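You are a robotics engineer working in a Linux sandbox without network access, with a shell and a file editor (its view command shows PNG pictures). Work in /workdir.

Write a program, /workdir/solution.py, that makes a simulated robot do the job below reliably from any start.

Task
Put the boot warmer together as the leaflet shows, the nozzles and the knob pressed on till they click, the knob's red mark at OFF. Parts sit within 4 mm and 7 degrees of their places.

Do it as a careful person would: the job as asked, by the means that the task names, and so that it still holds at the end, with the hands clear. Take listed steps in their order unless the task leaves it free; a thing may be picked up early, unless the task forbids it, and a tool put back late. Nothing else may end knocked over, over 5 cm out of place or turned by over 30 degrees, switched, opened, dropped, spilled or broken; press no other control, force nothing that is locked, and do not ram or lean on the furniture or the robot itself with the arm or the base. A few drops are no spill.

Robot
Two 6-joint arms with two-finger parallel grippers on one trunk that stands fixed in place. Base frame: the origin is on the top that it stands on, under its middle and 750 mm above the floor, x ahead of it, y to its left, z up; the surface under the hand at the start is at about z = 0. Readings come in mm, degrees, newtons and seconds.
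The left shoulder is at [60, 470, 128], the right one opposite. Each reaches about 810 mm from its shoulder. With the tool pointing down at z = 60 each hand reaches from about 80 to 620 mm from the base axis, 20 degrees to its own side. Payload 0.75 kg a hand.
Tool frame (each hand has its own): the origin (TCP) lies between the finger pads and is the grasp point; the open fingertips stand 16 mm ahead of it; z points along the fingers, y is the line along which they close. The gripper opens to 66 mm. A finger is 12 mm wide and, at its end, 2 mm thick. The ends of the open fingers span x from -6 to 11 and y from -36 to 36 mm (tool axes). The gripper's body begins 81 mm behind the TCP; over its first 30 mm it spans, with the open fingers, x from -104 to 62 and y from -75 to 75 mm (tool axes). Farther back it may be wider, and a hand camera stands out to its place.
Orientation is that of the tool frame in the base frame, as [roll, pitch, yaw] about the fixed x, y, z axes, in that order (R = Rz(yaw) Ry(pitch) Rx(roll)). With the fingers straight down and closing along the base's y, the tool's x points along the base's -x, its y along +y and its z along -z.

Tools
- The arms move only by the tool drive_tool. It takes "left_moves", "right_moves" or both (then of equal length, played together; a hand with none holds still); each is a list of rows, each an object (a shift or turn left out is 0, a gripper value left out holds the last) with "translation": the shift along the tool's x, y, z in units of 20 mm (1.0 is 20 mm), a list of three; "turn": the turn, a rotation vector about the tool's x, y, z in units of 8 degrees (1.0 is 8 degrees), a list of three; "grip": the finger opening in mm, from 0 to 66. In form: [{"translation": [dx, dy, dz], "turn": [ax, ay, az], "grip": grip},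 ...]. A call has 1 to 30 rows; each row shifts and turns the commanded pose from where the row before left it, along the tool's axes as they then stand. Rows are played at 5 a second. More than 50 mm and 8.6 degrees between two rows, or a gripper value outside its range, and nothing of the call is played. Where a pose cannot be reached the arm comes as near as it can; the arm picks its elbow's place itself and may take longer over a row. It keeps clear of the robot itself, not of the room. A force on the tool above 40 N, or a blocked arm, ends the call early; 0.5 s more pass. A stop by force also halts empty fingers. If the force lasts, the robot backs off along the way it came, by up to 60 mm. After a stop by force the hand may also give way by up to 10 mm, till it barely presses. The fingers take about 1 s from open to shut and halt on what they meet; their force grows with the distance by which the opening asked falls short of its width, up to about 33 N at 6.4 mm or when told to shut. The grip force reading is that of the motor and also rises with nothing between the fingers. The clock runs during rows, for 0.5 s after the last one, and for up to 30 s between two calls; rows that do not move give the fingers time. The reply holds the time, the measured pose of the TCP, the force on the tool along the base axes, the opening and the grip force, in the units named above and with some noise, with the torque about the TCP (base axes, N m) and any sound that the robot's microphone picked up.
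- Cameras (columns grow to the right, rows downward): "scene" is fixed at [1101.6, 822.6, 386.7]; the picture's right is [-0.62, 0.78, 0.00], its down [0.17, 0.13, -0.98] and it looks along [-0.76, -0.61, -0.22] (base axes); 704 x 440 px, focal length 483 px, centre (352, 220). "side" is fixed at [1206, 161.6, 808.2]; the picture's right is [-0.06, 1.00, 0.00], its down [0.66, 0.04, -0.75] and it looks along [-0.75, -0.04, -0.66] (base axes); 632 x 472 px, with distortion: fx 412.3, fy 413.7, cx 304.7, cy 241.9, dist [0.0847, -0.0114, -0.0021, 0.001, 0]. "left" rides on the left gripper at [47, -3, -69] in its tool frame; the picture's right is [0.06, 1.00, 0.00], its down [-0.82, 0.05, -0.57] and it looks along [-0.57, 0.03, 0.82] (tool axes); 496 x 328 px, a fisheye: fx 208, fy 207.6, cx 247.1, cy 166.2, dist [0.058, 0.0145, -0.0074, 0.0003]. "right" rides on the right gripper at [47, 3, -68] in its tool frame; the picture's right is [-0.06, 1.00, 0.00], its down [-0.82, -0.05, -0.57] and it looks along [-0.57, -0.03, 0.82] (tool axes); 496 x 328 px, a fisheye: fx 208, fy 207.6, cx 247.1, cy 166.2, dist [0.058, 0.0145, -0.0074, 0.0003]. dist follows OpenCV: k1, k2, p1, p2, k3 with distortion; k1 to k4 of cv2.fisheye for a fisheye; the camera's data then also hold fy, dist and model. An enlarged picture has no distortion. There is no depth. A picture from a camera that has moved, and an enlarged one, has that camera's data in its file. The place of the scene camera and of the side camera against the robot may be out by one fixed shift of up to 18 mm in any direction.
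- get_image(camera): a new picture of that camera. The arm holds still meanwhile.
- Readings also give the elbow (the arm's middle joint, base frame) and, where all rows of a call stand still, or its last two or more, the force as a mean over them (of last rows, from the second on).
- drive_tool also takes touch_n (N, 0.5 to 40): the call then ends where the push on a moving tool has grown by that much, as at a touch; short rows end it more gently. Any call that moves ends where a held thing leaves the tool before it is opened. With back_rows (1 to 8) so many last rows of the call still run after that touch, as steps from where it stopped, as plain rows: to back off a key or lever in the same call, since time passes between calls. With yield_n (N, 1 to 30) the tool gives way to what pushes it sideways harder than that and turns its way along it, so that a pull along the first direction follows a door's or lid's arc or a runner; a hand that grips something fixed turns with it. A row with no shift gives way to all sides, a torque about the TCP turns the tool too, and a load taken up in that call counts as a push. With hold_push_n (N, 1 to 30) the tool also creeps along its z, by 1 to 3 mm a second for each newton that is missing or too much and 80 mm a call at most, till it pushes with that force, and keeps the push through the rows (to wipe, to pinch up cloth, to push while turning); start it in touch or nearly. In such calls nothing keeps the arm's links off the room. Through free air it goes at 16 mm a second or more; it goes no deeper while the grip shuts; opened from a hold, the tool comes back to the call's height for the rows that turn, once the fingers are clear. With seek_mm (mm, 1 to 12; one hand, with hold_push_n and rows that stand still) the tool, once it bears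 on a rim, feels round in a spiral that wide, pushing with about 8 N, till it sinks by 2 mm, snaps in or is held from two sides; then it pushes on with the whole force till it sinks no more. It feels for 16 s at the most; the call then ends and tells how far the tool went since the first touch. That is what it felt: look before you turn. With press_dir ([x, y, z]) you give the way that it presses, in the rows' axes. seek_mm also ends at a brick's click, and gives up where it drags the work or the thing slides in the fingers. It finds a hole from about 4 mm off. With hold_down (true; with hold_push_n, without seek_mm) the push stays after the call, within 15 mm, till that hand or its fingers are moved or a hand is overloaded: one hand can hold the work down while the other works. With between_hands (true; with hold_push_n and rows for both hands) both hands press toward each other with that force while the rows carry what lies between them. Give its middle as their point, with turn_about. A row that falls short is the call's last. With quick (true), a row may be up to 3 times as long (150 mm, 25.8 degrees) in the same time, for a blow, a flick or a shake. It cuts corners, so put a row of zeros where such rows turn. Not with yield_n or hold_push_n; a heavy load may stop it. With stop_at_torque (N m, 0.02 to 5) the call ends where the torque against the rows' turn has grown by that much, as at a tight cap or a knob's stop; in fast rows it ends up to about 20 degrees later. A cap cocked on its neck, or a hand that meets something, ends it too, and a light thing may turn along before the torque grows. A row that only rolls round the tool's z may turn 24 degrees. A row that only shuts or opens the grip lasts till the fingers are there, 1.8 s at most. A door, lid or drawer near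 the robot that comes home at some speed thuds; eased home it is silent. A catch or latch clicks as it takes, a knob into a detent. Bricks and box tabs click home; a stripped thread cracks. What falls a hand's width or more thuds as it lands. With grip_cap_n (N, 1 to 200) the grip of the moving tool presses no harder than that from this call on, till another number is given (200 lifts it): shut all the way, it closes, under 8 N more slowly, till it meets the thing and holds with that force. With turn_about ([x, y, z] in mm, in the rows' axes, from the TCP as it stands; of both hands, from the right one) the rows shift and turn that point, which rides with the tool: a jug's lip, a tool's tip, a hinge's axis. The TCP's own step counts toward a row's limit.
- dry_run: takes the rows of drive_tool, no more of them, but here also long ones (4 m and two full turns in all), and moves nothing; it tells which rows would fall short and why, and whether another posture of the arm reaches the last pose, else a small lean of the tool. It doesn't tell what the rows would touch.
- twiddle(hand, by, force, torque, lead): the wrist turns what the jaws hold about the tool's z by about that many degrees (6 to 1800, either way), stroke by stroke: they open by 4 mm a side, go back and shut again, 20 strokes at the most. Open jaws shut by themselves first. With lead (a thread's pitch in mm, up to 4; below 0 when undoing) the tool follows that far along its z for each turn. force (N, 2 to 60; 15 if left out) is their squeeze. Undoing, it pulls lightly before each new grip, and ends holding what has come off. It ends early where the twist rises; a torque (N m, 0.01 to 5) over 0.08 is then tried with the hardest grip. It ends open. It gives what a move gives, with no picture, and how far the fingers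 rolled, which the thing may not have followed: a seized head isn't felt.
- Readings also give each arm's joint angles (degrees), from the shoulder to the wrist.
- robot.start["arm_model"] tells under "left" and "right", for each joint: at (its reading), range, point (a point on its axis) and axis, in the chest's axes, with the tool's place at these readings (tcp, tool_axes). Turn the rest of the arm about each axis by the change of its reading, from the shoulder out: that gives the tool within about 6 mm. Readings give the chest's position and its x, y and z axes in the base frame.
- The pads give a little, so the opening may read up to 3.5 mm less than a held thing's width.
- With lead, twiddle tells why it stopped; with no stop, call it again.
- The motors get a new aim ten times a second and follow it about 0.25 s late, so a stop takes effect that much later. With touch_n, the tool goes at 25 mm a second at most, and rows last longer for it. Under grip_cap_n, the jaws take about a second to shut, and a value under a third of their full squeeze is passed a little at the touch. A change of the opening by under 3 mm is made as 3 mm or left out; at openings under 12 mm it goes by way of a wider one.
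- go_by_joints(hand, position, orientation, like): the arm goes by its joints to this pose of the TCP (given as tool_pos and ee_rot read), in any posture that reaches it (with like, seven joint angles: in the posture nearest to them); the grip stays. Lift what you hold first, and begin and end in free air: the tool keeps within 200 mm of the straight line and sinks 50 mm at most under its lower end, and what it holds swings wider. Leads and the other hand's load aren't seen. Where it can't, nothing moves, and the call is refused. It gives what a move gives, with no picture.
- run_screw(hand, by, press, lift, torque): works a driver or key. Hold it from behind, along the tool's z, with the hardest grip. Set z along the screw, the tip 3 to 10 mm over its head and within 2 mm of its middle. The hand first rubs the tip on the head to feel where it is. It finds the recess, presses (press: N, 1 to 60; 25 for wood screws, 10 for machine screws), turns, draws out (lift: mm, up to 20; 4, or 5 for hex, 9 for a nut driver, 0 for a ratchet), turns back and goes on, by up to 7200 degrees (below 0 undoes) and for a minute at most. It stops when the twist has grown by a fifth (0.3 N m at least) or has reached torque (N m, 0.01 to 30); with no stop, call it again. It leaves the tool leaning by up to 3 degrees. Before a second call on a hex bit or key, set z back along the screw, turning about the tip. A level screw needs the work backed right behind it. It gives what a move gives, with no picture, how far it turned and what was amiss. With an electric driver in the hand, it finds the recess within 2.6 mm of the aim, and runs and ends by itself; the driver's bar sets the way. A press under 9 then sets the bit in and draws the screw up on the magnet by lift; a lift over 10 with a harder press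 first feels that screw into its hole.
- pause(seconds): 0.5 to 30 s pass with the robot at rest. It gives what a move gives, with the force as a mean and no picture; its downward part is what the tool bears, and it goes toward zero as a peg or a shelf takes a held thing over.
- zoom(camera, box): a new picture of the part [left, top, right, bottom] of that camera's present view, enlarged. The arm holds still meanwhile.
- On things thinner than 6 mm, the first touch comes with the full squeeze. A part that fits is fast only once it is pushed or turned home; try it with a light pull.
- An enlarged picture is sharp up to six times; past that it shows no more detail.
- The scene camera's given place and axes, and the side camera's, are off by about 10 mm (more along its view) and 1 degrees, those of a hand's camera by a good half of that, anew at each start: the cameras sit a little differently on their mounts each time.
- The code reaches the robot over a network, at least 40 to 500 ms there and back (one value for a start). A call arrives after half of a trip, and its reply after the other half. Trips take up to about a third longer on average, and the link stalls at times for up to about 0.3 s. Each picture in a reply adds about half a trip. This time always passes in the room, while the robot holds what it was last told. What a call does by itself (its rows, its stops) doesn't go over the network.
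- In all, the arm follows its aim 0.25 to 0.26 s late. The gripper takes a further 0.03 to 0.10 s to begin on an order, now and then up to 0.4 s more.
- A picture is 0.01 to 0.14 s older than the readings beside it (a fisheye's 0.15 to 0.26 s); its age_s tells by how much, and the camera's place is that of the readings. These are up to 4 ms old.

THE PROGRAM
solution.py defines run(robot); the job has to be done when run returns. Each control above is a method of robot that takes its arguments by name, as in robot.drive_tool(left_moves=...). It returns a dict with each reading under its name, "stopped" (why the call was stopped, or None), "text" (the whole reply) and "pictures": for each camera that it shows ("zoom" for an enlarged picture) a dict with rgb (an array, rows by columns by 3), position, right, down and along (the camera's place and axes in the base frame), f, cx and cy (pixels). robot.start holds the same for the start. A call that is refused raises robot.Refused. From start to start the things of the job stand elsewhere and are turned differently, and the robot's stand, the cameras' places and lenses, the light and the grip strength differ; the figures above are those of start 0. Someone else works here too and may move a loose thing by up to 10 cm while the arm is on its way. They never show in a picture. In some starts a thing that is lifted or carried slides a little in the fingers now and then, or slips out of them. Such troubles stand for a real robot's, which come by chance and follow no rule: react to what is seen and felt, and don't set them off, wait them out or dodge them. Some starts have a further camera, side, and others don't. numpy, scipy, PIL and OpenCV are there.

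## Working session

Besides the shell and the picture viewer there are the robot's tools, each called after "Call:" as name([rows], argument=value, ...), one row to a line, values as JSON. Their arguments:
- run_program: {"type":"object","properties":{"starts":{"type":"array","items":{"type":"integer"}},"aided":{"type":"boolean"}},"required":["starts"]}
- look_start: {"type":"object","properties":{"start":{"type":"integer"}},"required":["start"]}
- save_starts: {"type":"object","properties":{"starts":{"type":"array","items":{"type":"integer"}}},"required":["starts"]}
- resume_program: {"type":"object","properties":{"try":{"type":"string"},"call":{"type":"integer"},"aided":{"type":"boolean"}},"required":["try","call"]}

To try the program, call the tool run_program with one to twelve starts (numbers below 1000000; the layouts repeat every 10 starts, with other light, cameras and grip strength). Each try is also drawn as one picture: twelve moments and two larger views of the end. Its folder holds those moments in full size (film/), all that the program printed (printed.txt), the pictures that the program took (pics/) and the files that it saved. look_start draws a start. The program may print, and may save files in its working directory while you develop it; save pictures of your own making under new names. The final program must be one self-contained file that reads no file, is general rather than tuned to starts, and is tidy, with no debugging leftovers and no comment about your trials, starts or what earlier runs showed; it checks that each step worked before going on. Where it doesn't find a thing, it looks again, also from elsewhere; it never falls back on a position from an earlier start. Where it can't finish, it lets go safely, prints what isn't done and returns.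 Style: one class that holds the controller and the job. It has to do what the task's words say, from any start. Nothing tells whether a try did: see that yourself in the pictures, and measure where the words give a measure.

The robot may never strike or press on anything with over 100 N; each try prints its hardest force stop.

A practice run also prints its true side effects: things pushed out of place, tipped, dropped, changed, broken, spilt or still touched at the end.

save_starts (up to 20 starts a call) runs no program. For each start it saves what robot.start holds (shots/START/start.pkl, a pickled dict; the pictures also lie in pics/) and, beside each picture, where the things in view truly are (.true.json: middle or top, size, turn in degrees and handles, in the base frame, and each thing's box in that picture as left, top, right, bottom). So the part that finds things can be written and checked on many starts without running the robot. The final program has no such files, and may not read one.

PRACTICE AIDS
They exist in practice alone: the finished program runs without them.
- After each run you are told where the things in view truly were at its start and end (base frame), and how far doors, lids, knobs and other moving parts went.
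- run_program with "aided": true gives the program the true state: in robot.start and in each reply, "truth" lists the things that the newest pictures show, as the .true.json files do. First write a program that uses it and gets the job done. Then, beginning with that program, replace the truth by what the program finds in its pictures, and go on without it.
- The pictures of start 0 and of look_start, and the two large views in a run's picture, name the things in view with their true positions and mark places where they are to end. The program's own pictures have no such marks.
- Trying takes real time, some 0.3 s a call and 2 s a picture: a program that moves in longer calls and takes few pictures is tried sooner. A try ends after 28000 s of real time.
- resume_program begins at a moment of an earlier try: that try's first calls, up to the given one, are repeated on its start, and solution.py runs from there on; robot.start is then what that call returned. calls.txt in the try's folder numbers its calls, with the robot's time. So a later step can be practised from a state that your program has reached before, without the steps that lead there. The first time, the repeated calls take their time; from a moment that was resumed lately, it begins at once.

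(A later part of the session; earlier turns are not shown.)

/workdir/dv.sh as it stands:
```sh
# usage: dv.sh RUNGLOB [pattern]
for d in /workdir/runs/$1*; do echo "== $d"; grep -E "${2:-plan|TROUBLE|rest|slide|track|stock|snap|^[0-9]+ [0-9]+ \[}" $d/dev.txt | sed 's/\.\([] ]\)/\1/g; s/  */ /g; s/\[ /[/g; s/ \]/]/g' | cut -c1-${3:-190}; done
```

Call:
run_program(starts=[50,55,56,57,58,62], aided=true)

```text
start 50: the program ran to its end; ended at 1016 s after 386 calls; force stops 0; side effects: bd nozzle3 on the floor; picture: runs/028_start50/film.png
truly, at the start (base frame, mm): long air tube middle [170.0, -210.0, 83.0], turned -155.0 degrees; short air tube middle [291.0, -51.0, 62.0], turned 45.0 degrees; short air tube middle [546.0, 204.0, 62.0], turned 45.0 degrees; long air tube middle [568.0, 270.0, 92.0], turned -6.0 degrees; boot nozzle middle [318.0, -248.0, 25.0], turned 130.0 degrees; mitten nozzle middle [393.0, -178.0, 18.0], turned 8.0 degrees; mitten nozzle middle [620.0, 133.0, 28.0], turned 47.0 degrees; boot nozzle middle [655.0, 202.0, 43.0], turned 45.0 degrees; timer knob middle [358.0, 217.0, 10.0], turned 33.0 degrees; empty cider bottle middle [85.0, 792.0, 200.0], turned -45.0 degrees; empty drink can middle [148.0, 912.0, 111.0], turned -23.0 degrees; boot warmer base middle [442.0, 53.0, 46.0], turned 45.0 degrees; warmer parts board middle [421.0, 74.0, 15.0], turned 45.0 degrees; yellow t-shirt middle [555.0, 599.0, 34.0], its own corners (two of the hem, then the upper outer ends) [[581.0, 663.0, 1.0], [578.0, 594.0, 1.0], [470.0, 528.0, 1.0], [510.0, 620.0, 1.0]], the middle of its top edge [529.0, 602.0, 64.0], 17% lying open; empty drink can middle [141.0, 1018.0, 111.0], turned -67.0 degrees; boot warmer leaflet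 middle [156.0, 241.0, 133.0], turned 42.0 degrees
truly, at the end (base frame, mm): long air tube middle [170.0, -210.0, 83.0], turned -155.0 degrees; short air tube middle [445.0, 95.0, 110.0], turned 94.0 degrees; short air tube middle [399.0, 50.0, 110.0], turned -40.0 degrees; long air tube middle [568.0, 270.0, 92.0], turned -6.0 degrees; boot nozzle middle [318.0, -248.0, 25.0], turned 130.0 degrees; mitten nozzle middle [399.0, 50.0, 179.0], turned -97.0 degrees; mitten nozzle middle [833.0, -181.0, -731.0], turned -64.0 degrees; boot nozzle middle [655.0, 202.0, 43.0], turned 45.0 degrees; timer knob middle [469.0, 26.0, 67.0], turned 45.0 degrees; boot warmer base middle [442.0, 53.0, 46.0], turned 45.0 degrees; warmer parts board middle [421.0, 74.0, 15.0], turned 45.0 degrees; boot warmer leaflet middle [156.0, 240.0, 133.0], turned 42.0 degrees
setback: dropped on purpose
setback: dropped on purpose
setback: stopped in row 1 (right hand): the held thing left the tool; the commanded pose is now the measured one
setback: dropped on purpose
on the floor

start 55: the program ran to its end; ended at 867 s after 357 calls; force stops 0; side effects: bd tube3 on the floor; picture: runs/028_start55/film.png
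truly, at the start (base frame, mm): long air tube middle [204.0, -120.0, 92.0], turned 143.0 degrees; short air tube middle [338.0, 142.0, 62.0], turned -20.0 degrees; short air tube middle [733.0, 172.0, 53.0], turned -87.0 degrees; long air tube middle [567.0, 234.0, 92.0], turned 53.0 degrees; boot nozzle middle [240.0, -242.0, 25.0], turned -81.0 degrees; mitten nozzle middle [340.0, -104.0, 28.0], turned -37.0 degrees; mitten nozzle middle [604.0, 36.0, 19.0], turned -153.0 degrees; boot nozzle middle [655.0, 202.0, 43.0], turned 45.0 degrees; timer knob middle [443.0, 200.0, 19.0], turned -53.0 degrees; boot warmer leaflet middle [185.0, 269.0, 133.0], turned 36.0 degrees; boot warmer base middle [442.0, 53.0, 46.0], turned 45.0 degrees; warmer parts board middle [421.0, 74.0, 15.0], turned 45.0 degrees; oak stave middle [213.0, -56.0, -167.0], turned 45.0 degrees; oak stave middle [183.0, -85.0, -167.0], turned 45.0 degrees; press pan middle [332.0, 163.0, -125.0], turned 45.0 degrees; oak stave middle [153.0, -115.0, -167.0], turned 45.0 degrees
truly, at the end (base frame, mm): long air tube middle [204.0, -120.0, 92.0], turned 143.0 degrees; short air tube middle [445.0, 96.0, 110.0], turned 7.0 degrees; short air tube middle [787.0, -122.0, -732.0], turned -71.0 degrees; long air tube middle [490.0, 357.0, 83.0], turned 73.0 degrees; boot nozzle middle [240.0, -242.0, 25.0], turned -81.0 degrees; mitten nozzle middle [341.0, -102.0, 28.0], turned -5.0 degrees; mitten nozzle middle [604.0, 36.0, 19.0], turned -153.0 degrees; boot nozzle middle [346.0, 292.0, 34.0], turned -36.0 degrees; timer knob middle [469.0, 26.0, 67.0], turned 40.0 degrees; boot warmer base middle [442.0, 53.0, 46.0], turned 45.0 degrees; warmer parts board middle [421.0, 74.0, 15.0],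 turned 45.0 degrees; boot warmer leaflet middle [49.0, 218.0, 133.0], turned -11.0 degrees
setback: dropped on purpose
setback: dropped on purpose
setback: dropped on purpose
on the floor

start 56: the program ran to its end; ended at 1463 s after 638 calls; force stops 0; side effects: none; picture: runs/028_start56/film.png
truly, at the start (base frame, mm): long air tube middle [262.0, -271.0, 83.0], turned -26.0 degrees; short air tube middle [193.0, -2.0, 62.0], turned -162.0 degrees; short air tube middle [546.0, 204.0, 62.0], turned 45.0 degrees; long air tube middle [585.0, 154.0, 92.0], turned 58.0 degrees; boot nozzle middle [276.0, -180.0, 34.0], turned 108.0 degrees; mitten nozzle middle [411.0, -181.0, 19.0], turned -43.0 degrees; mitten nozzle middle [667.0, 112.0, 18.0], turned 58.0 degrees; boot nozzle middle [710.0, 148.0, 24.0], turned -17.0 degrees; timer knob middle [440.0, 209.0, 19.0], turned -104.0 degrees; empty cider bottle middle [85.0, 792.0, 200.0], turned -45.0 degrees; empty drink can middle [148.0, 912.0, 111.0], turned -23.0 degrees; boot warmer base middle [442.0, 53.0, 46.0], turned 45.0 degrees; warmer parts board middle [421.0, 74.0, 15.0], turned 45.0 degrees; yellow t-shirt middle [555.0, 599.0, 34.0], its own corners (two of the hem, then the upper outer ends) [[581.0, 663.0, 1.0], [578.0, 594.0, 1.0], [470.0, 528.0, 1.0], [510.0, 620.0, 1.0]], the middle of its top edge [529.0, 602.0, 64.0], 17% lying open; empty drink can middle [141.0, 1018.0, 111.0], turned -67.0 degrees
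truly, at the end (base frame, mm): long air tube middle [354.0, 5.0, 140.0], turned -120.0 degrees; short air tube middle [445.0, 96.0, 110.0], turned 125.0 degrees; short air tube middle [399.0, 50.0, 110.0], turned 117.0 degrees; long air tube middle [490.0, 141.0, 140.0], turned 27.0 degrees; boot nozzle middle [354.0, 5.0, 236.0], turned -121.0 degrees; mitten nozzle middle [399.0, 50.0, 179.0], turned -180.0 degrees; mitten nozzle middle [445.0, 95.0, 179.0], turned 169.0 degrees; boot nozzle middle [490.0, 141.0, 236.0], turned 67.0 degrees; timer knob middle [469.0, 26.0, 67.0], turned 46.0 degrees; boot warmer leaflet middle [214.0, 277.0, 133.0], turned 44.0 degrees; yellow t-shirt middle [555.0, 599.0, 34.0], its own corners (two of the hem, then the upper outer ends) [[581.0, 663.0, 1.0], [578.0, 594.0, 1.0], [470.0, 528.0, 1.0], [510.0, 620.0, 1.0]], the middle of its top edge [529.0, 602.0, 64.0], 17% lying open
done: the boot warmer is put together
cpu 180

start 57: the program ran to its end; ended at 1586 s after 620 calls; force stops 0; side effects: none; picture: runs/028_start57/film.png
truly, at the start (base frame, mm): long air tube middle [227.0, -125.0, 92.0], turned 72.0 degrees; short air tube middle [280.0, 55.0, 62.0], turned -64.0 degrees; short air tube middle [602.0, 157.0, 62.0], turned 114.0 degrees; long air tube middle [572.0, 281.0, 92.0], turned -64.0 degrees; boot nozzle middle [185.0, -178.0, 25.0], turned -115.0 degrees; mitten nozzle middle [361.0, -204.0, 19.0], turned -108.0 degrees; mitten nozzle middle [642.0, 92.0, 19.0], turned 5.0 degrees; boot nozzle middle [671.0, 194.0, 34.0], turned 24.0 degrees; timer knob middle [404.0, 204.0, 19.0], turned -96.0 degrees; boot warmer leaflet middle [212.0, 275.0, 133.0], turned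 54.0 degrees; boot warmer base middle [442.0, 53.0, 46.0], turned 45.0 degrees; warmer parts board middle [421.0, 74.0, 15.0], turned 45.0 degrees
truly, at the end (base frame, mm): long air tube middle [354.0, 5.0, 140.0], turned -26.0 degrees; short air tube middle [445.0, 95.0, 110.0], turned -29.0 degrees; short air tube middle [398.0, 50.0, 110.0], turned 138.0 degrees; long air tube middle [489.0, 141.0, 140.0], turned -80.0 degrees; boot nozzle middle [354.0, 5.0, 236.0], turned -88.0 degrees; mitten nozzle middle [398.0, 50.0, 179.0], turned 72.0 degrees; mitten nozzle middle [445.0, 95.0, 179.0], turned 160.0 degrees; boot nozzle middle [489.0, 141.0, 236.0], turned 168.0 degrees; timer knob middle [468.0, 26.0, 67.0], turned 46.0 degrees; boot warmer leaflet middle [207.0, 277.0, 133.0], turned 54.0 degrees; yellow t-shirt middle [555.0, 599.0, 34.0], its own corners (two of the hem, then the upper outer ends) [[581.0, 663.0, 1.0], [578.0, 593.0, 1.0], [470.0, 528.0, 1.0], [510.0, 619.0, 1.0]], the middle of its top edge [529.0, 601.0, 64.0], 17% lying open
done: the boot warmer is put together
cpu 184

start 58: the program ran to its end; ended at 1776 s after 709 calls; force stops 0; side effects: none; picture: runs/028_start58/film.png
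truly, at the start (base frame, mm): long air tube middle [221.0, -249.0, 83.0], turned -109.0 degrees; short air tube middle [276.0, 160.0, 18.0], turned -132.0 degrees; short air tube middle [546.0, 204.0, 62.0], turned 45.0 degrees; long air tube middle [595.0, 253.0, 92.0], turned 45.0 degrees; boot nozzle middle [160.0, -173.0, 24.0], turned -134.0 degrees; mitten nozzle middle [356.0, -132.0, 28.0], turned 25.0 degrees; mitten nozzle middle [601.0, 148.0, 46.0], turned 45.0 degrees; boot nozzle middle [655.0, 202.0, 43.0], turned 45.0 degrees; timer knob middle [383.0, 251.0, 10.0], turned -123.0 degrees; empty cider bottle middle [85.0, 792.0, 200.0], turned -45.0 degrees; empty drink can middle [148.0, 912.0, 111.0], turned -23.0 degrees; boot warmer base middle [442.0, 53.0, 46.0], turned 45.0 degrees; warmer parts board middle [421.0, 74.0, 15.0], turned 45.0 degrees; empty drink can middle [141.0, 1018.0, 111.0], turned -67.0 degrees; yellow t-shirt middle [555.0, 599.0, 34.0], its own corners (two of the hem, then the upper outer ends) [[581.0, 663.0, 1.0], [578.0, 593.0, 1.0], [470.0, 528.0, 1.0], [510.0, 619.0, 1.0]], the middle of its top edge [529.0, 601.0, 64.0], 17% lying open; boot warmer leaflet middle [150.0, 260.0, 133.0], turned 35.0 degrees
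truly, at the end (base frame, mm): long air tube middle [355.0, 5.0, 140.0], turned 147.0 degrees; short air tube middle [399.0, 50.0, 110.0], turned 39.0 degrees; short air tube middle [445.0, 95.0, 110.0], turned -20.0 degrees; long air tube middle [490.0, 140.0, 140.0], turned -79.0 degrees; boot nozzle middle [355.0, 5.0, 236.0], turned -42.0 degrees; mitten nozzle middle [445.0, 95.0, 179.0], turned 99.0 degrees; mitten nozzle middle [399.0, 50.0, 179.0], turned 40.0 degrees; boot nozzle middle [490.0, 140.0, 236.0], turned 62.0 degrees; timer knob middle [469.0, 26.0, 67.0], turned 45.0 degrees; yellow t-shirt middle [555.0, 599.0, 34.0], its own corners (two of the hem, then the upper outer ends) [[581.0, 663.0, 1.0], [578.0, 593.0, 1.0], [470.0, 528.0, 1.0], [510.0, 619.0, 1.0]], the middle of its top edge [529.0, 601.0, 64.0], 17% lying open
setback: dropped on purpose
setback: dropped on purpose
setback: dropped on purpose
setback: no hand can take the boot nozzle
setback: no hand can take the boot nozzle
setback: no hand can take the boot nozzle
setback: stopped in row 7 (left hand): the arm was blocked (upper arm on something outside); the commanded pose is now the measured one
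setback: no hand can take the boot nozzle
done: the boot warmer is put together
cpu 525

start 62: the simulator could not run this start; take another
```

```bash
cd /workdir; bash dv.sh 028_start5[05] "plan|TROUBLE|rest|DROP|found|mark|in hand|slide" 150
```

```text
== /workdir/runs/028_start50
66 186 plan knob m-2.9 at [358 217 10] left seat tilt15 z11 b11 sk0 op52 q[-35 12 119 -16 39 53]
110 303 mark -0.4447031601904217
110 303 plan short tube m-1.2 at [294 -53 62] right seat tilt45 z58 b0 sk0 op52 q[44 24 100 54 57 -108]
129 351 DROP short lift from [-183, 35, 75] -> []
129 351 TROUBLE dropped on purpose
133 356 in hand (np.float64(1.1403385913524247), array([292.81, -53.97, 83.71])) #14
134 361 rest (array([278.29, 144.61, 52.5]), array([0., 0., 1]))
145 387 rested score 0.68 n225
158 424 found ['lead', array([], dtype=float64)]
158 424 plan short tube m-0.9 at [276 146 53] right seat tilt35 z58 b0 sk0 op52 q[71 43 63 -1 38 1]
172 467 DROP short lift from [-52, 154, 63] -> [('short', [-45, 148, 45], 19)]
172 467 TROUBLE dropped on purpose
176 472 in hand (np.float64(0.6461719392131511), array([337.17, 163.44, 104.72])) #19
177 475 TROUBLE stopped in row 1 (right hand): the held thing left the tool; the commanded pose is now the measured one
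192 509 found [('short', array([352., 200., 18]), 0.03, 1.33), 'lead', array([[352., 200., 18]])]
198 538 found [('short', array([352., 200., 18]), 0.03, 1.36), 'lead', array([], dtype=float64)]
198 538 plan short tube m-0.8 at [546 206 62] left seat tilt25 z58 b6 sk0 op52 q[-37 36 70 25 66 -75]
243 635 plan short tube m-2.9 at [352 200 18]L left seat tilt55 z58 b6 sk0 op52 q[-27 27 99 -33 72 -36]
260 677 DROP short carry from [45, 95, 172] -> [('short', [-106, 187, 9], 88)]
260 677 TROUBLE dropped on purpose
272 712 found [('short', array([237., 106., 18]), 0.04, 1.19), 'lead', array([[237., 106., 18]])]
278 742 found [('short', array([236., 106., 18]), 0.03, 1.24), 'lead', array([], dtype=float64)]
278 742 plan short tube m-2.0 at [236 106 18]L left seat tilt55 z58 b6 sk0 op52 q[-74 37 81 20 89 21]
318 841 plan mitten nozzle m-2.0 at [397 -179 18]L right seat tilt55 z18 b3 sk0 op61 q[26 36 89 43 78 56]
367 940 plan mitten nozzle m-8.9 at [620 137 28]L left PINCH tilt104 z16 b13 sk18 op63 q[-32 45 60 -1 45 -65]
386 1012 DROP mitte lift from [182, -58, 48] -> [('mitte', [104, -443, -740], 101)]
== /workdir/runs/028_start55
63 159 plan knob m-4.1 at [450 195 19] left seat tilt25 z11 b13 sk0 op52 q[-25 25 97 -30 51 86]
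119 282 mark -4.19813960224644
136 309 plan short tube m-1.2 at [345 138 62] right seat tilt45 z58 b0 sk0 op52 q[73 50 52 -40 49 62]
178 386 plan short tube m-11.6 at [741 165 53] left seat tilt55 z58 b0 sk0 op52 q[-22 60 40 -14 26 17]
178 386 slide (np.float64(-0.5092431564767633), array([55., 215]), array([0., 0., -12]))
192 440 plan short tube m-8.6 at [741 165 53] left seat tilt55 z58 b0 sk0 op52 q[-22 60 40 -14 26 17]
192 440 plan boot nozzle m-3.4 at [663 197 43] left PINCH tilt37 z43 b1 sk0 op66 q[-25 45 62 1 36 -1]
192 440 plan long tube m-0.7 at [575 228 92] left PINCH tilt27 z119 b1 sk0 op54 q[-25 26 77 -1 50 2]
207 502 rest (array([499.07, 353.61, 82.5]), array([0., 0., 1]))
218 524 rested score 0.73 n140
218 524 plan short tube m-5.6 at [741 165 53] left seat tilt55 z58 b0 sk0 op52 q[-25 60 41 10 25 -12]
218 524 plan boot nozzle m-0.4 at [663 197 43] left PINCH tilt36 z43 b0 sk0 op66 q[-24 46 60 -3 39 5]
234 558 rest (array([681.11, 297.18, 33.5]), array([0., 0., 1]))
237 565 DROP boot carry from [205, -57, 75] -> [('boot ', [239, -16, 34], 0)]
237 565 TROUBLE dropped on purpose
251 597 found [('boot ', array([637., 211., 43]), 1.0, 1.6), 'lead', array([], dtype=float64)]
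251 597 plan short tube m-5.8 at [742 165 53] left seat tilt55 z58 b0 sk0 op52 q[-25 60 41 10 25 -12]
251 597 plan boot nozzle m-0.5 at [637 211 43] left PINCH tilt31 z43 b1 sk0 op66 q[-24 41 66 -0 42 1]
268 637 DROP boot lift from [249, -18, 59] -> [('boot ', [247, -6, 34], 0)]
268 637 TROUBLE dropped on purpose
282 672 found ['lead', array([], dtype=float64)]
282 672 plan short tube m-5.4 at [741 165 53] left seat tilt55 z58 b0 sk0 op52 q[-25 60 41 10 25 -12]
282 672 plan boot nozzle m-1.9 at [633 202 43] left PINCH tilt23 z43 b1 sk0 op66 q[-25 47 54 -0 56 1]
295 703 DROP boot lift from [241, -19, 57] -> [('boot ', [248, -19, 34], 0)]
295 703 TROUBLE dropped on purpose
309 742 found ['lead', array([], dtype=float64)]
309 742 plan short tube m-4.9 at [741 165 53] left seat tilt55 z58 b0 sk0 op52 q[-25 60 41 10 25 -12]
309 742 plan boot nozzle m3.6 at [647 203 43] left PINCH tilt27 z43 b0 sk0 op66 q[-24 47 55 -3 51 7]
325 776 rest (array([352.94, 288.16, 33.5]), array([0., 0., 1]))
337 806 rested score 0.74 n179
337 806 plan short tube m-1.7 at [741 165 53] left seat tilt55 z58 b0 sk0 op52 q[-25 60 41 10 25 -12]
357 864 DROP short carry from [3, 9, 255] -> [('short', [121, -359, -741], 88)]
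```

```bash
cd /workdir && bash dv.sh 028_start58 "plan|TROUBLE|rest|DROP|found|mark|in hand|slide" 150 | tail -42
```

```text
158 368 DROP short lift from [-40, 196, 33] -> [('short', [-46, 196, 9], 88)]
158 368 TROUBLE dropped on purpose
171 402 found ['lead', array([], dtype=float64)]
171 402 plan short tube m-6.0 at [273 156 17]L left seat tilt75 flip z58 b6 sk0 op52 q[-57 8 123 2 36 -7]
214 481 plan mitten nozzle m-4.7 at [359 -134 28]L right PINCH tilt98 z30 b3 sk1 op63 q[48 27 91 1 66 -32]
226 546 rest (array([194.55, 59.05, 18.43]), array([0.75, 0.63, -0.18]))
229 553 DROP mitte carry from [-189, -7, 73] -> [('mitte', [-203, -4, 19], 101)]
229 553 TROUBLE dropped on purpose
243 589 found [('mitte', array([306., -98., 28]), -0.17, 1.2), 'lead', array([], dtype=float64)]
243 589 plan mitten nozzle m-5.0 at [306 -98 28]L right PINCH tilt100 z46 b6 sk2 op63 q[57 27 91 0 63 -19]
254 644 rest (array([173.47, 37.7 , 18.43]), array([0.92, 0.34, -0.18]))
265 667 rested score 0.71 n318
265 667 plan mitten nozzle m-1.9 at [175 32 20]L left seat tilt55 z18 b3 sk0 op61 q[-59 29 102 -56 61 -46]
315 771 plan mitten nozzle m-6.0 at [603 149 47] left seat tilt25 z42 b7 sk0 op61 q[-34 45 56 12 57 -29]
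361 884 plan long tube m-1.5 at [596 254 92] left seat tilt45 z75 b6 sk0 op52 q[-34 31 83 51 48 -83]
402 960 plan long tube m-1.6 at [224 -252 83] right seat tilt45 z75 b6 sk0 op52 q[22 0 133 46 71 -133]
437 1030 plan boot nozzle m-0.8 at [162 -176 24]L right seat tilt45 z42 b0 sk0 op66 q[42 10 136 60 55 40]
507 1145 plan boot nozzle m-1.0 at [656 203 43] left seat tilt45 z42 b0 sk0 op66 q[-18 44 68 -41 35 60]
525 1186 DROP boot carry from [252, -38, 139] -> [('boot ', [159, -13, 34], 156)]
525 1186 TROUBLE dropped on purpose
544 1212 found [('boot ', array([566., 156., 44]), -0.91, 1.21), 'lead', array([[566., 156., 44]])]
550 1257 found [('boot ', array([566., 156., 44]), -0.91, 1.26), 'lead', array([], dtype=float64)]
550 1257 plan boot nozzle m-inf at [566 156 44]L
550 1257 TROUBLE no hand can take the boot nozzle
561 1311 found ['lead', array([], dtype=float64)]
561 1311 plan boot nozzle m-inf at [566 156 44]L
561 1311 TROUBLE no hand can take the boot nozzle
571 1361 found ['lead', array([], dtype=float64)]
571 1361 plan boot nozzle m-inf at [566 156 44]L
571 1361 TROUBLE no hand can take the boot nozzle
582 1416 found ['lead', array([], dtype=float64)]
582 1416 plan boot nozzle m-41.1 at [566 156 43]L left PINCH tilt153 flip z43 b7 sk8 op66 q[-17 50 62 -55 69 119]
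592 1464 TROUBLE stopped in row 7 (left hand): the arm was blocked (upper arm on something outside); the commanded pose is now the measured one
606 1494 found ['lead', array([], dtype=float64)]
606 1494 plan boot nozzle m-inf at [565 157 44]L
606 1494 TROUBLE no hand can take the boot nozzle
617 1551 found ['lead', array([], dtype=float64)]
617 1551 plan boot nozzle m-54.4 at [565 157 44]L left PINCH tilt143 flip z43 b13 sk8 op62 q[-14 48 73 -72 65 120]
635 1610 rest (array([427.57, 334.88, 25]), array([-0.17, -0.98, 0]))
647 1637 rested score 0.77 n395
647 1637 plan boot nozzle m-1.6 at [433 334 27]L left seat tilt55 z52 b0 sk0 op66 q[-37 30 94 30 78 52]
707 1763 found ['lead', array([], dtype=float64)]
```

```bash
cd /workdir && ls && wc -l src/*.py && ls runs | tail -12 && sed -n 1,80p runs/028_start55/dev.txt | cut -c1-220
```

```text
allplan.sh
build.py
dev.py
dv.sh
lib0.py
logsheet.py
mont.py
old
ov.py
pics
replay.py
runs
sheet.py
shots
show.py
solution.py
src
st.py
start0
stock.py
t_base.py
t_cal.py
t_far.py
t_find.py
t_fr.py
t_inhand.py
t_leaf.py
t_map.py
t_mark.py
t_mark2.py
t_mit.py
t_noleaf.py
t_odd.py
t_parts.py
t_ph.py
t_ph2.py
t_ph3.py
t_plan.py
t_prep.py
t_push.py
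t_r1.py
t_r2.py
t_route.py
t_s1.py
t_s2.py
t_s3.py
t_s4.py
t_s5.py
t_s6.py
t_sel.py
t_sim.py
t_slip.py
t_top.py
t_v.py
t_x.py
t_yaw.py
tmp
tr.py
x1.py
x2.py
x3.py
x4.py
x5.py
x6.py
x7.py
x_dev.py
x_log.py
   180 src/a_geom.py
   118 src/b_models.py
   199 src/c_arm.py
   230 src/d_vision.py
   171 src/e_find.py
   177 src/f_plan.py
   384 src/m_job.py
   175 src/n_survey.py
   176 src/o_plan.py
   410 src/p_work.py
  2220 total
026_start45
026_start47
026_start48
027_start49
027_start50
027_start51
027_start53
028_start50
028_start55
028_start56
028_start57
028_start58
63 159 [('knob', 1.47), ('boot ', 1.47), ('boot ', 1.43), ('mitte', 1.32), ('mitte', 1.28), ('short', 1.26), ('long ', 1.23), ('long ', 1.17), ('short', 1.15)] ['scene', 'side']
63 159 plan knob m-4.1 at [450. 195.  19.] left seat tilt25 z11 b13 sk0 op52 q[-25.  25.  97. -30.  51.  86.]
66 199 pick score 0.74 n151 moved [-0.34  0.07  1.05] [1.2  0.03 0.  ] #0
81 224 soft (31.4, 7.2)
82 225 soft (31.4, 7.9)
83 226 firm (30.7, 31.5)
83 226 grip off [ 0.44 -0.62  1.81] [-0.08 -0.12 -0.08] F [ 1.7 -1.1 -0.1] op 30.7
83 226 lift (array([0., 0., 0.]), array([ True,  True,  True,  True]))
85 230 hold score 0.78 n111 moved [-0.5  -0.42  0.02] [-0.35  0.23 -0.14] #1
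89 246 hold score 0.76 n62 moved [-0.07  1.14  0.57] [0.11 0.06 0.4 ] #2
89 246 hand score 0.67 n114 vs seat [ 0.13  2.2  23.68] lean [-0.22 -0.01] yaw -0.3 #3
91 246 joint score 0.49 n158 moved [ 0.73 -0.46 -0.32] [ 0.35 -0.84 -0.  ] vs seat [-0.77  1.86 23.35] lean [0.12 0.84] yaw -0.3 #4
98 255 hold score 0.84 n59 moved [ 0.54 -0.23 -0.24] [ 0.17  0.08 -0.13] #6
98 255 hand score 0.68 n105 vs seat [ 1.15  0.72 18.66] lean [-0.76 -0.97] yaw -0.4 #7
100 255 joint score 0.55 n156 moved [ 0.38 -0.25 -0.26] [ 0.95 -0.53 -0.01] vs seat [ 0.75  0.45 18.41] lean [-1.06  0.07] yaw -0.4 #8
102 259 above off [-0.28  0.19 15.99] [ 0.31  0.2  -0.27] F [-2.5  4.7 -1.7] op 30.7
103 262 entry off [ 0.75 -0.27  1.26] [ 0.15 -0.57  0.02] F [ 1.1 -1.3  4.6] op 30.7 
105 265 push 3 off [ 0.   -0.05  1.32] [ 0.14 -0.49 -0.1 ] F [ 2.7 -3.3  5.4] op 30.7 
106 266 push 7 off [ 0.01 -0.05  1.35] [-0.04 -0.43  0.  ] F [0.  1.4 6.4] op 30.7 
107 268 push 11 off [0.01 0.04 1.76] [-0.04 -0.33  0.11] F [-1.2  1.4  8.4] op 30.7 
109 270 push 3 off [0.21 0.15 1.65] [ 0.04 -0.42 -0.03] F [ 2.2 -4.4  5.9] op 30.7 
110 271 push 7 off [0.11 0.25 1.68] [-0.14 -0.41  0.02] F [ 1.9 -3.2  7.5] op 30.7 
111 272 push 11 off [0.11 0.25 1.68] [-0.21 -0.39  0.22] F [ 2.8 -4.5 10.4] op 30.7 
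112 273 push 15 off [0.02 0.23 1.67] [-0.04 -0.25  0.07] F [ 0.2 -2.1 14.8] op 30.7 
113 275 push 18 off [-0.09  0.23  1.58] [-0.16 -0.27  0.2 ] F [ 2.1 -3.8 19.2] op 30.7 
114 276 push 22 off [-0.19  0.03  0.85] [ 0.02 -0.18  0.18] F [-0.4  1.9 19.4] op 30.7 
115 277 push 26 off [-1.3   0.12 -5.47] [0.38 0.4  0.01] F [ 1.1 -1.1 19.8] op 30.2 
119 282 seated score 0.76 n109 moved [-0.32  1.04  1.66] [-0.15  1.08  0.  ] vs seat [ 1.1  -0.32  1.65] lean [-0.64 -0.87] yaw -0.0 #10
119 282 mark -4.19813960224644
121 286 pick score 0.74 n146 moved [-0.25  0.57  1.92] [ 0.82  0.71 -0.  ] #11
129 300 push 3 off [ 1.36 -0.43  2.5 ] [-0.38 -0.47  0.22] F [-1.1  0.9  1.4] op 0.0 
130 301 push 7 off [ 1.06 -0.05  1.98] [-0.26 -0.36  0.22] F [0.4 0.  6.3] op 0.0 
131 302 push 11 off [ 1.16 -0.05  1.77] [-0.25 -0.36  0.23] F [-2.   1.4 10.3] op 0.0 
132 303 push 14 off [ 1.37 -0.24  1.68] [-0.3  -0.41  0.23] F [-1.8  1.4 16.8] op 0.0 
133 304 push 18 off [0.95 0.13 1.65] [-0.14 -0.26  0.23] F [-2.4  2.6 18.1] op 0.0 
134 306 push 22 off [1.05 0.03 0.75] [-0.1  -0.27  0.14] F [-1.2  1.3 23.9] op 0.0 heard: snap
136 309 plan short tube m-1.2 at [345. 138.  62.] right seat tilt45 z58 b0 sk0 op52 q[ 73.  50.  52. -40.  49.  62.]
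141 329 pick score 0.76 n234 moved [1.78 0.96 2.31] [ 0.4  -0.08 -0.  ] #12
146 340 soft (30.7, 8.4)
147 341 soft (30.7, 8.6)
148 343 firm (30.1, 31.4)
148 343 grip off [ 0.66 -0.04  0.22] [ 0.1  -0.13  0.16] F [ 1.3  4.1 -0.5] op 30.1
148 343 lift (array([ 18.28, -18.54,   0.  ]), array([ True,  True,  True,  True]))
150 346 hold score 0.77 n144 moved [0.23 0.99 0.83] [-0.26  0.74 -0.03] #13
153 354 hold score 0.78 n120 moved [-0.35 -0.65  0.17] [ 0.42 -0.4   0.  ] #14
153 354 hand score 0.77 n138 vs seat [ 0.81 -0.34 39.54] lean [-1.06 -0.63] #15
155 354 joint score 0.70 n333 moved [ 0.16  0.3  -0.01] [-0.29  0.1   0.  ] vs seat [ 0.88 -0.36 39.52] lean [-0.78 -0.49] #16
162 364 hold score 0.78 n140 moved [ 0.33  0.24 -0.34] [0.09 0.11 0.01] #18
162 364 hand score 0.79 n148 vs seat [-0.72 -0.36 28.77] lean [-0.21 -0.43] #19
164 364 joint score 0.68 n394 moved [ 0.27  0.44 -0.01] [-0.33  0.17  0.  ] vs seat [-0.55 -0.34 28.76] lean [ 0.14 -0.31] #20
170 373 above off [ 0.71 -0.73 25.73] [ 0.35 -0.05 -0.49] F [3.7 4.4 0. ] op 30.1
171 376 entry off [-1.17 -1.57  9.25] [-0.39 -0.05  0.41] F [3.8 3.4 0.1] op 30.0 
173 380 push 3 off [-0.99 -1.23  1.95] [-0.17 -0.41  0.37] F [2.1 4.  5.8] op 30.0 
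174 381 push 7 off [-0.89 -1.33  1.96] [-0.11 -0.32  0.32] F [0.9 1.5 8.7] op 30.0 
178 386 seated score 0.57 n258 moved [ 0.06 -0.1   0.08] [ 0.01 -0.66 -0.  ] vs seat [ 0.42 -0.53  0.08] lean [-0.48  0.46] #22
178 386 plan short tube m-11.6 at [741. 165.  53.] left seat tilt55 z58 b0 sk0 op52 q[-22.  60.  40. -14.  26.  17.]
178 386 slide (np.float64(-0.5092431564767633), array([ 55., 215.]), array([  0.,   0., -12.]))
192 440 track leaflet 5.5 score 0.73 n313
192 440 plan short tube m-8.6 at [741. 165.  53.] left seat tilt55 z58 b0 sk0 op52 q[-22.  60.  40. -14.  26.  17.]
192 440 plan boot nozzle m-3.4 at [663. 197.  43.] left PINCH tilt37 z43 b1 sk0 op66 q[-25.  45.  62.   1.  36.  -1.]
192 440 plan long tube m-0.7 at [575. 228.  92.] left PINCH tilt27 z119 b1 sk0 op54 q[-25.  26.  77.  -1.  50.   2.]
195 480 pick score 0.67 n138 moved [0.12 0.94 0.22] [ 0.25  0.16 -0.  ] #23
203 496 soft (30.9, 7.5)
204 497 soft (30.9, 6.6)
205 498 firm (30.4, 31.0)
205 498 grip off [-0.47  0.95 -0.17] [ 0.14 -0.52 -0.26] F [ 0.5  0.5 -0.9] op 30.4
205 498 lift (array([0., 0., 0.]), array([ True,  True,  True,  True]))
207 502 hold score 0.69 n89 moved [-0.12 -0.09  0.54] [-0.76  0.13  0.03] #24
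207 502 rest (array([499.07, 353.61,  82.5 ]), array([0., 0., 1.]))
209 510 hold score 0.77 n85 moved [-0.49  0.36 -0.13] [-0.02  0.15  0.03] #25
214 518 push 3 off [ 0.82 -0.26  1.18] [-0.09 -0.11  0.47] F [ 0.5 -0.4  2.6] op 30.2 
218 524 rested score 0.73 n140
218 524 plan short tube m-5.6 at [741. 165.  53.] left seat tilt55 z58 b0 sk0 op52 q[-25.  60.  41.  10.  25. -12.]
218 524 plan boot nozzle m-0.4 at [663. 197.  43.] left PINCH tilt36 z43 b0 sk0 op66 q[-24.  46.  60.  -3.  39.   5.]
220 534 pick score 0.84 n176 moved [-0.4   1.82  0.67] [ 0.31  0.19 -0.  ] #26
230 552 soft (48.2, 3.5)
231 554 soft (48.2, 3.3)
232 555 firm (47.2, 31.9)
232 555 grip off [-1.25 -0.79 -0.93] [-0.26  0.32 -0.02] F [ 0.6 -0.7 -0.5] op 47.2
232 555 lift (array([0., 0., 0.]), array([ True,  True,  True,  True]))
```

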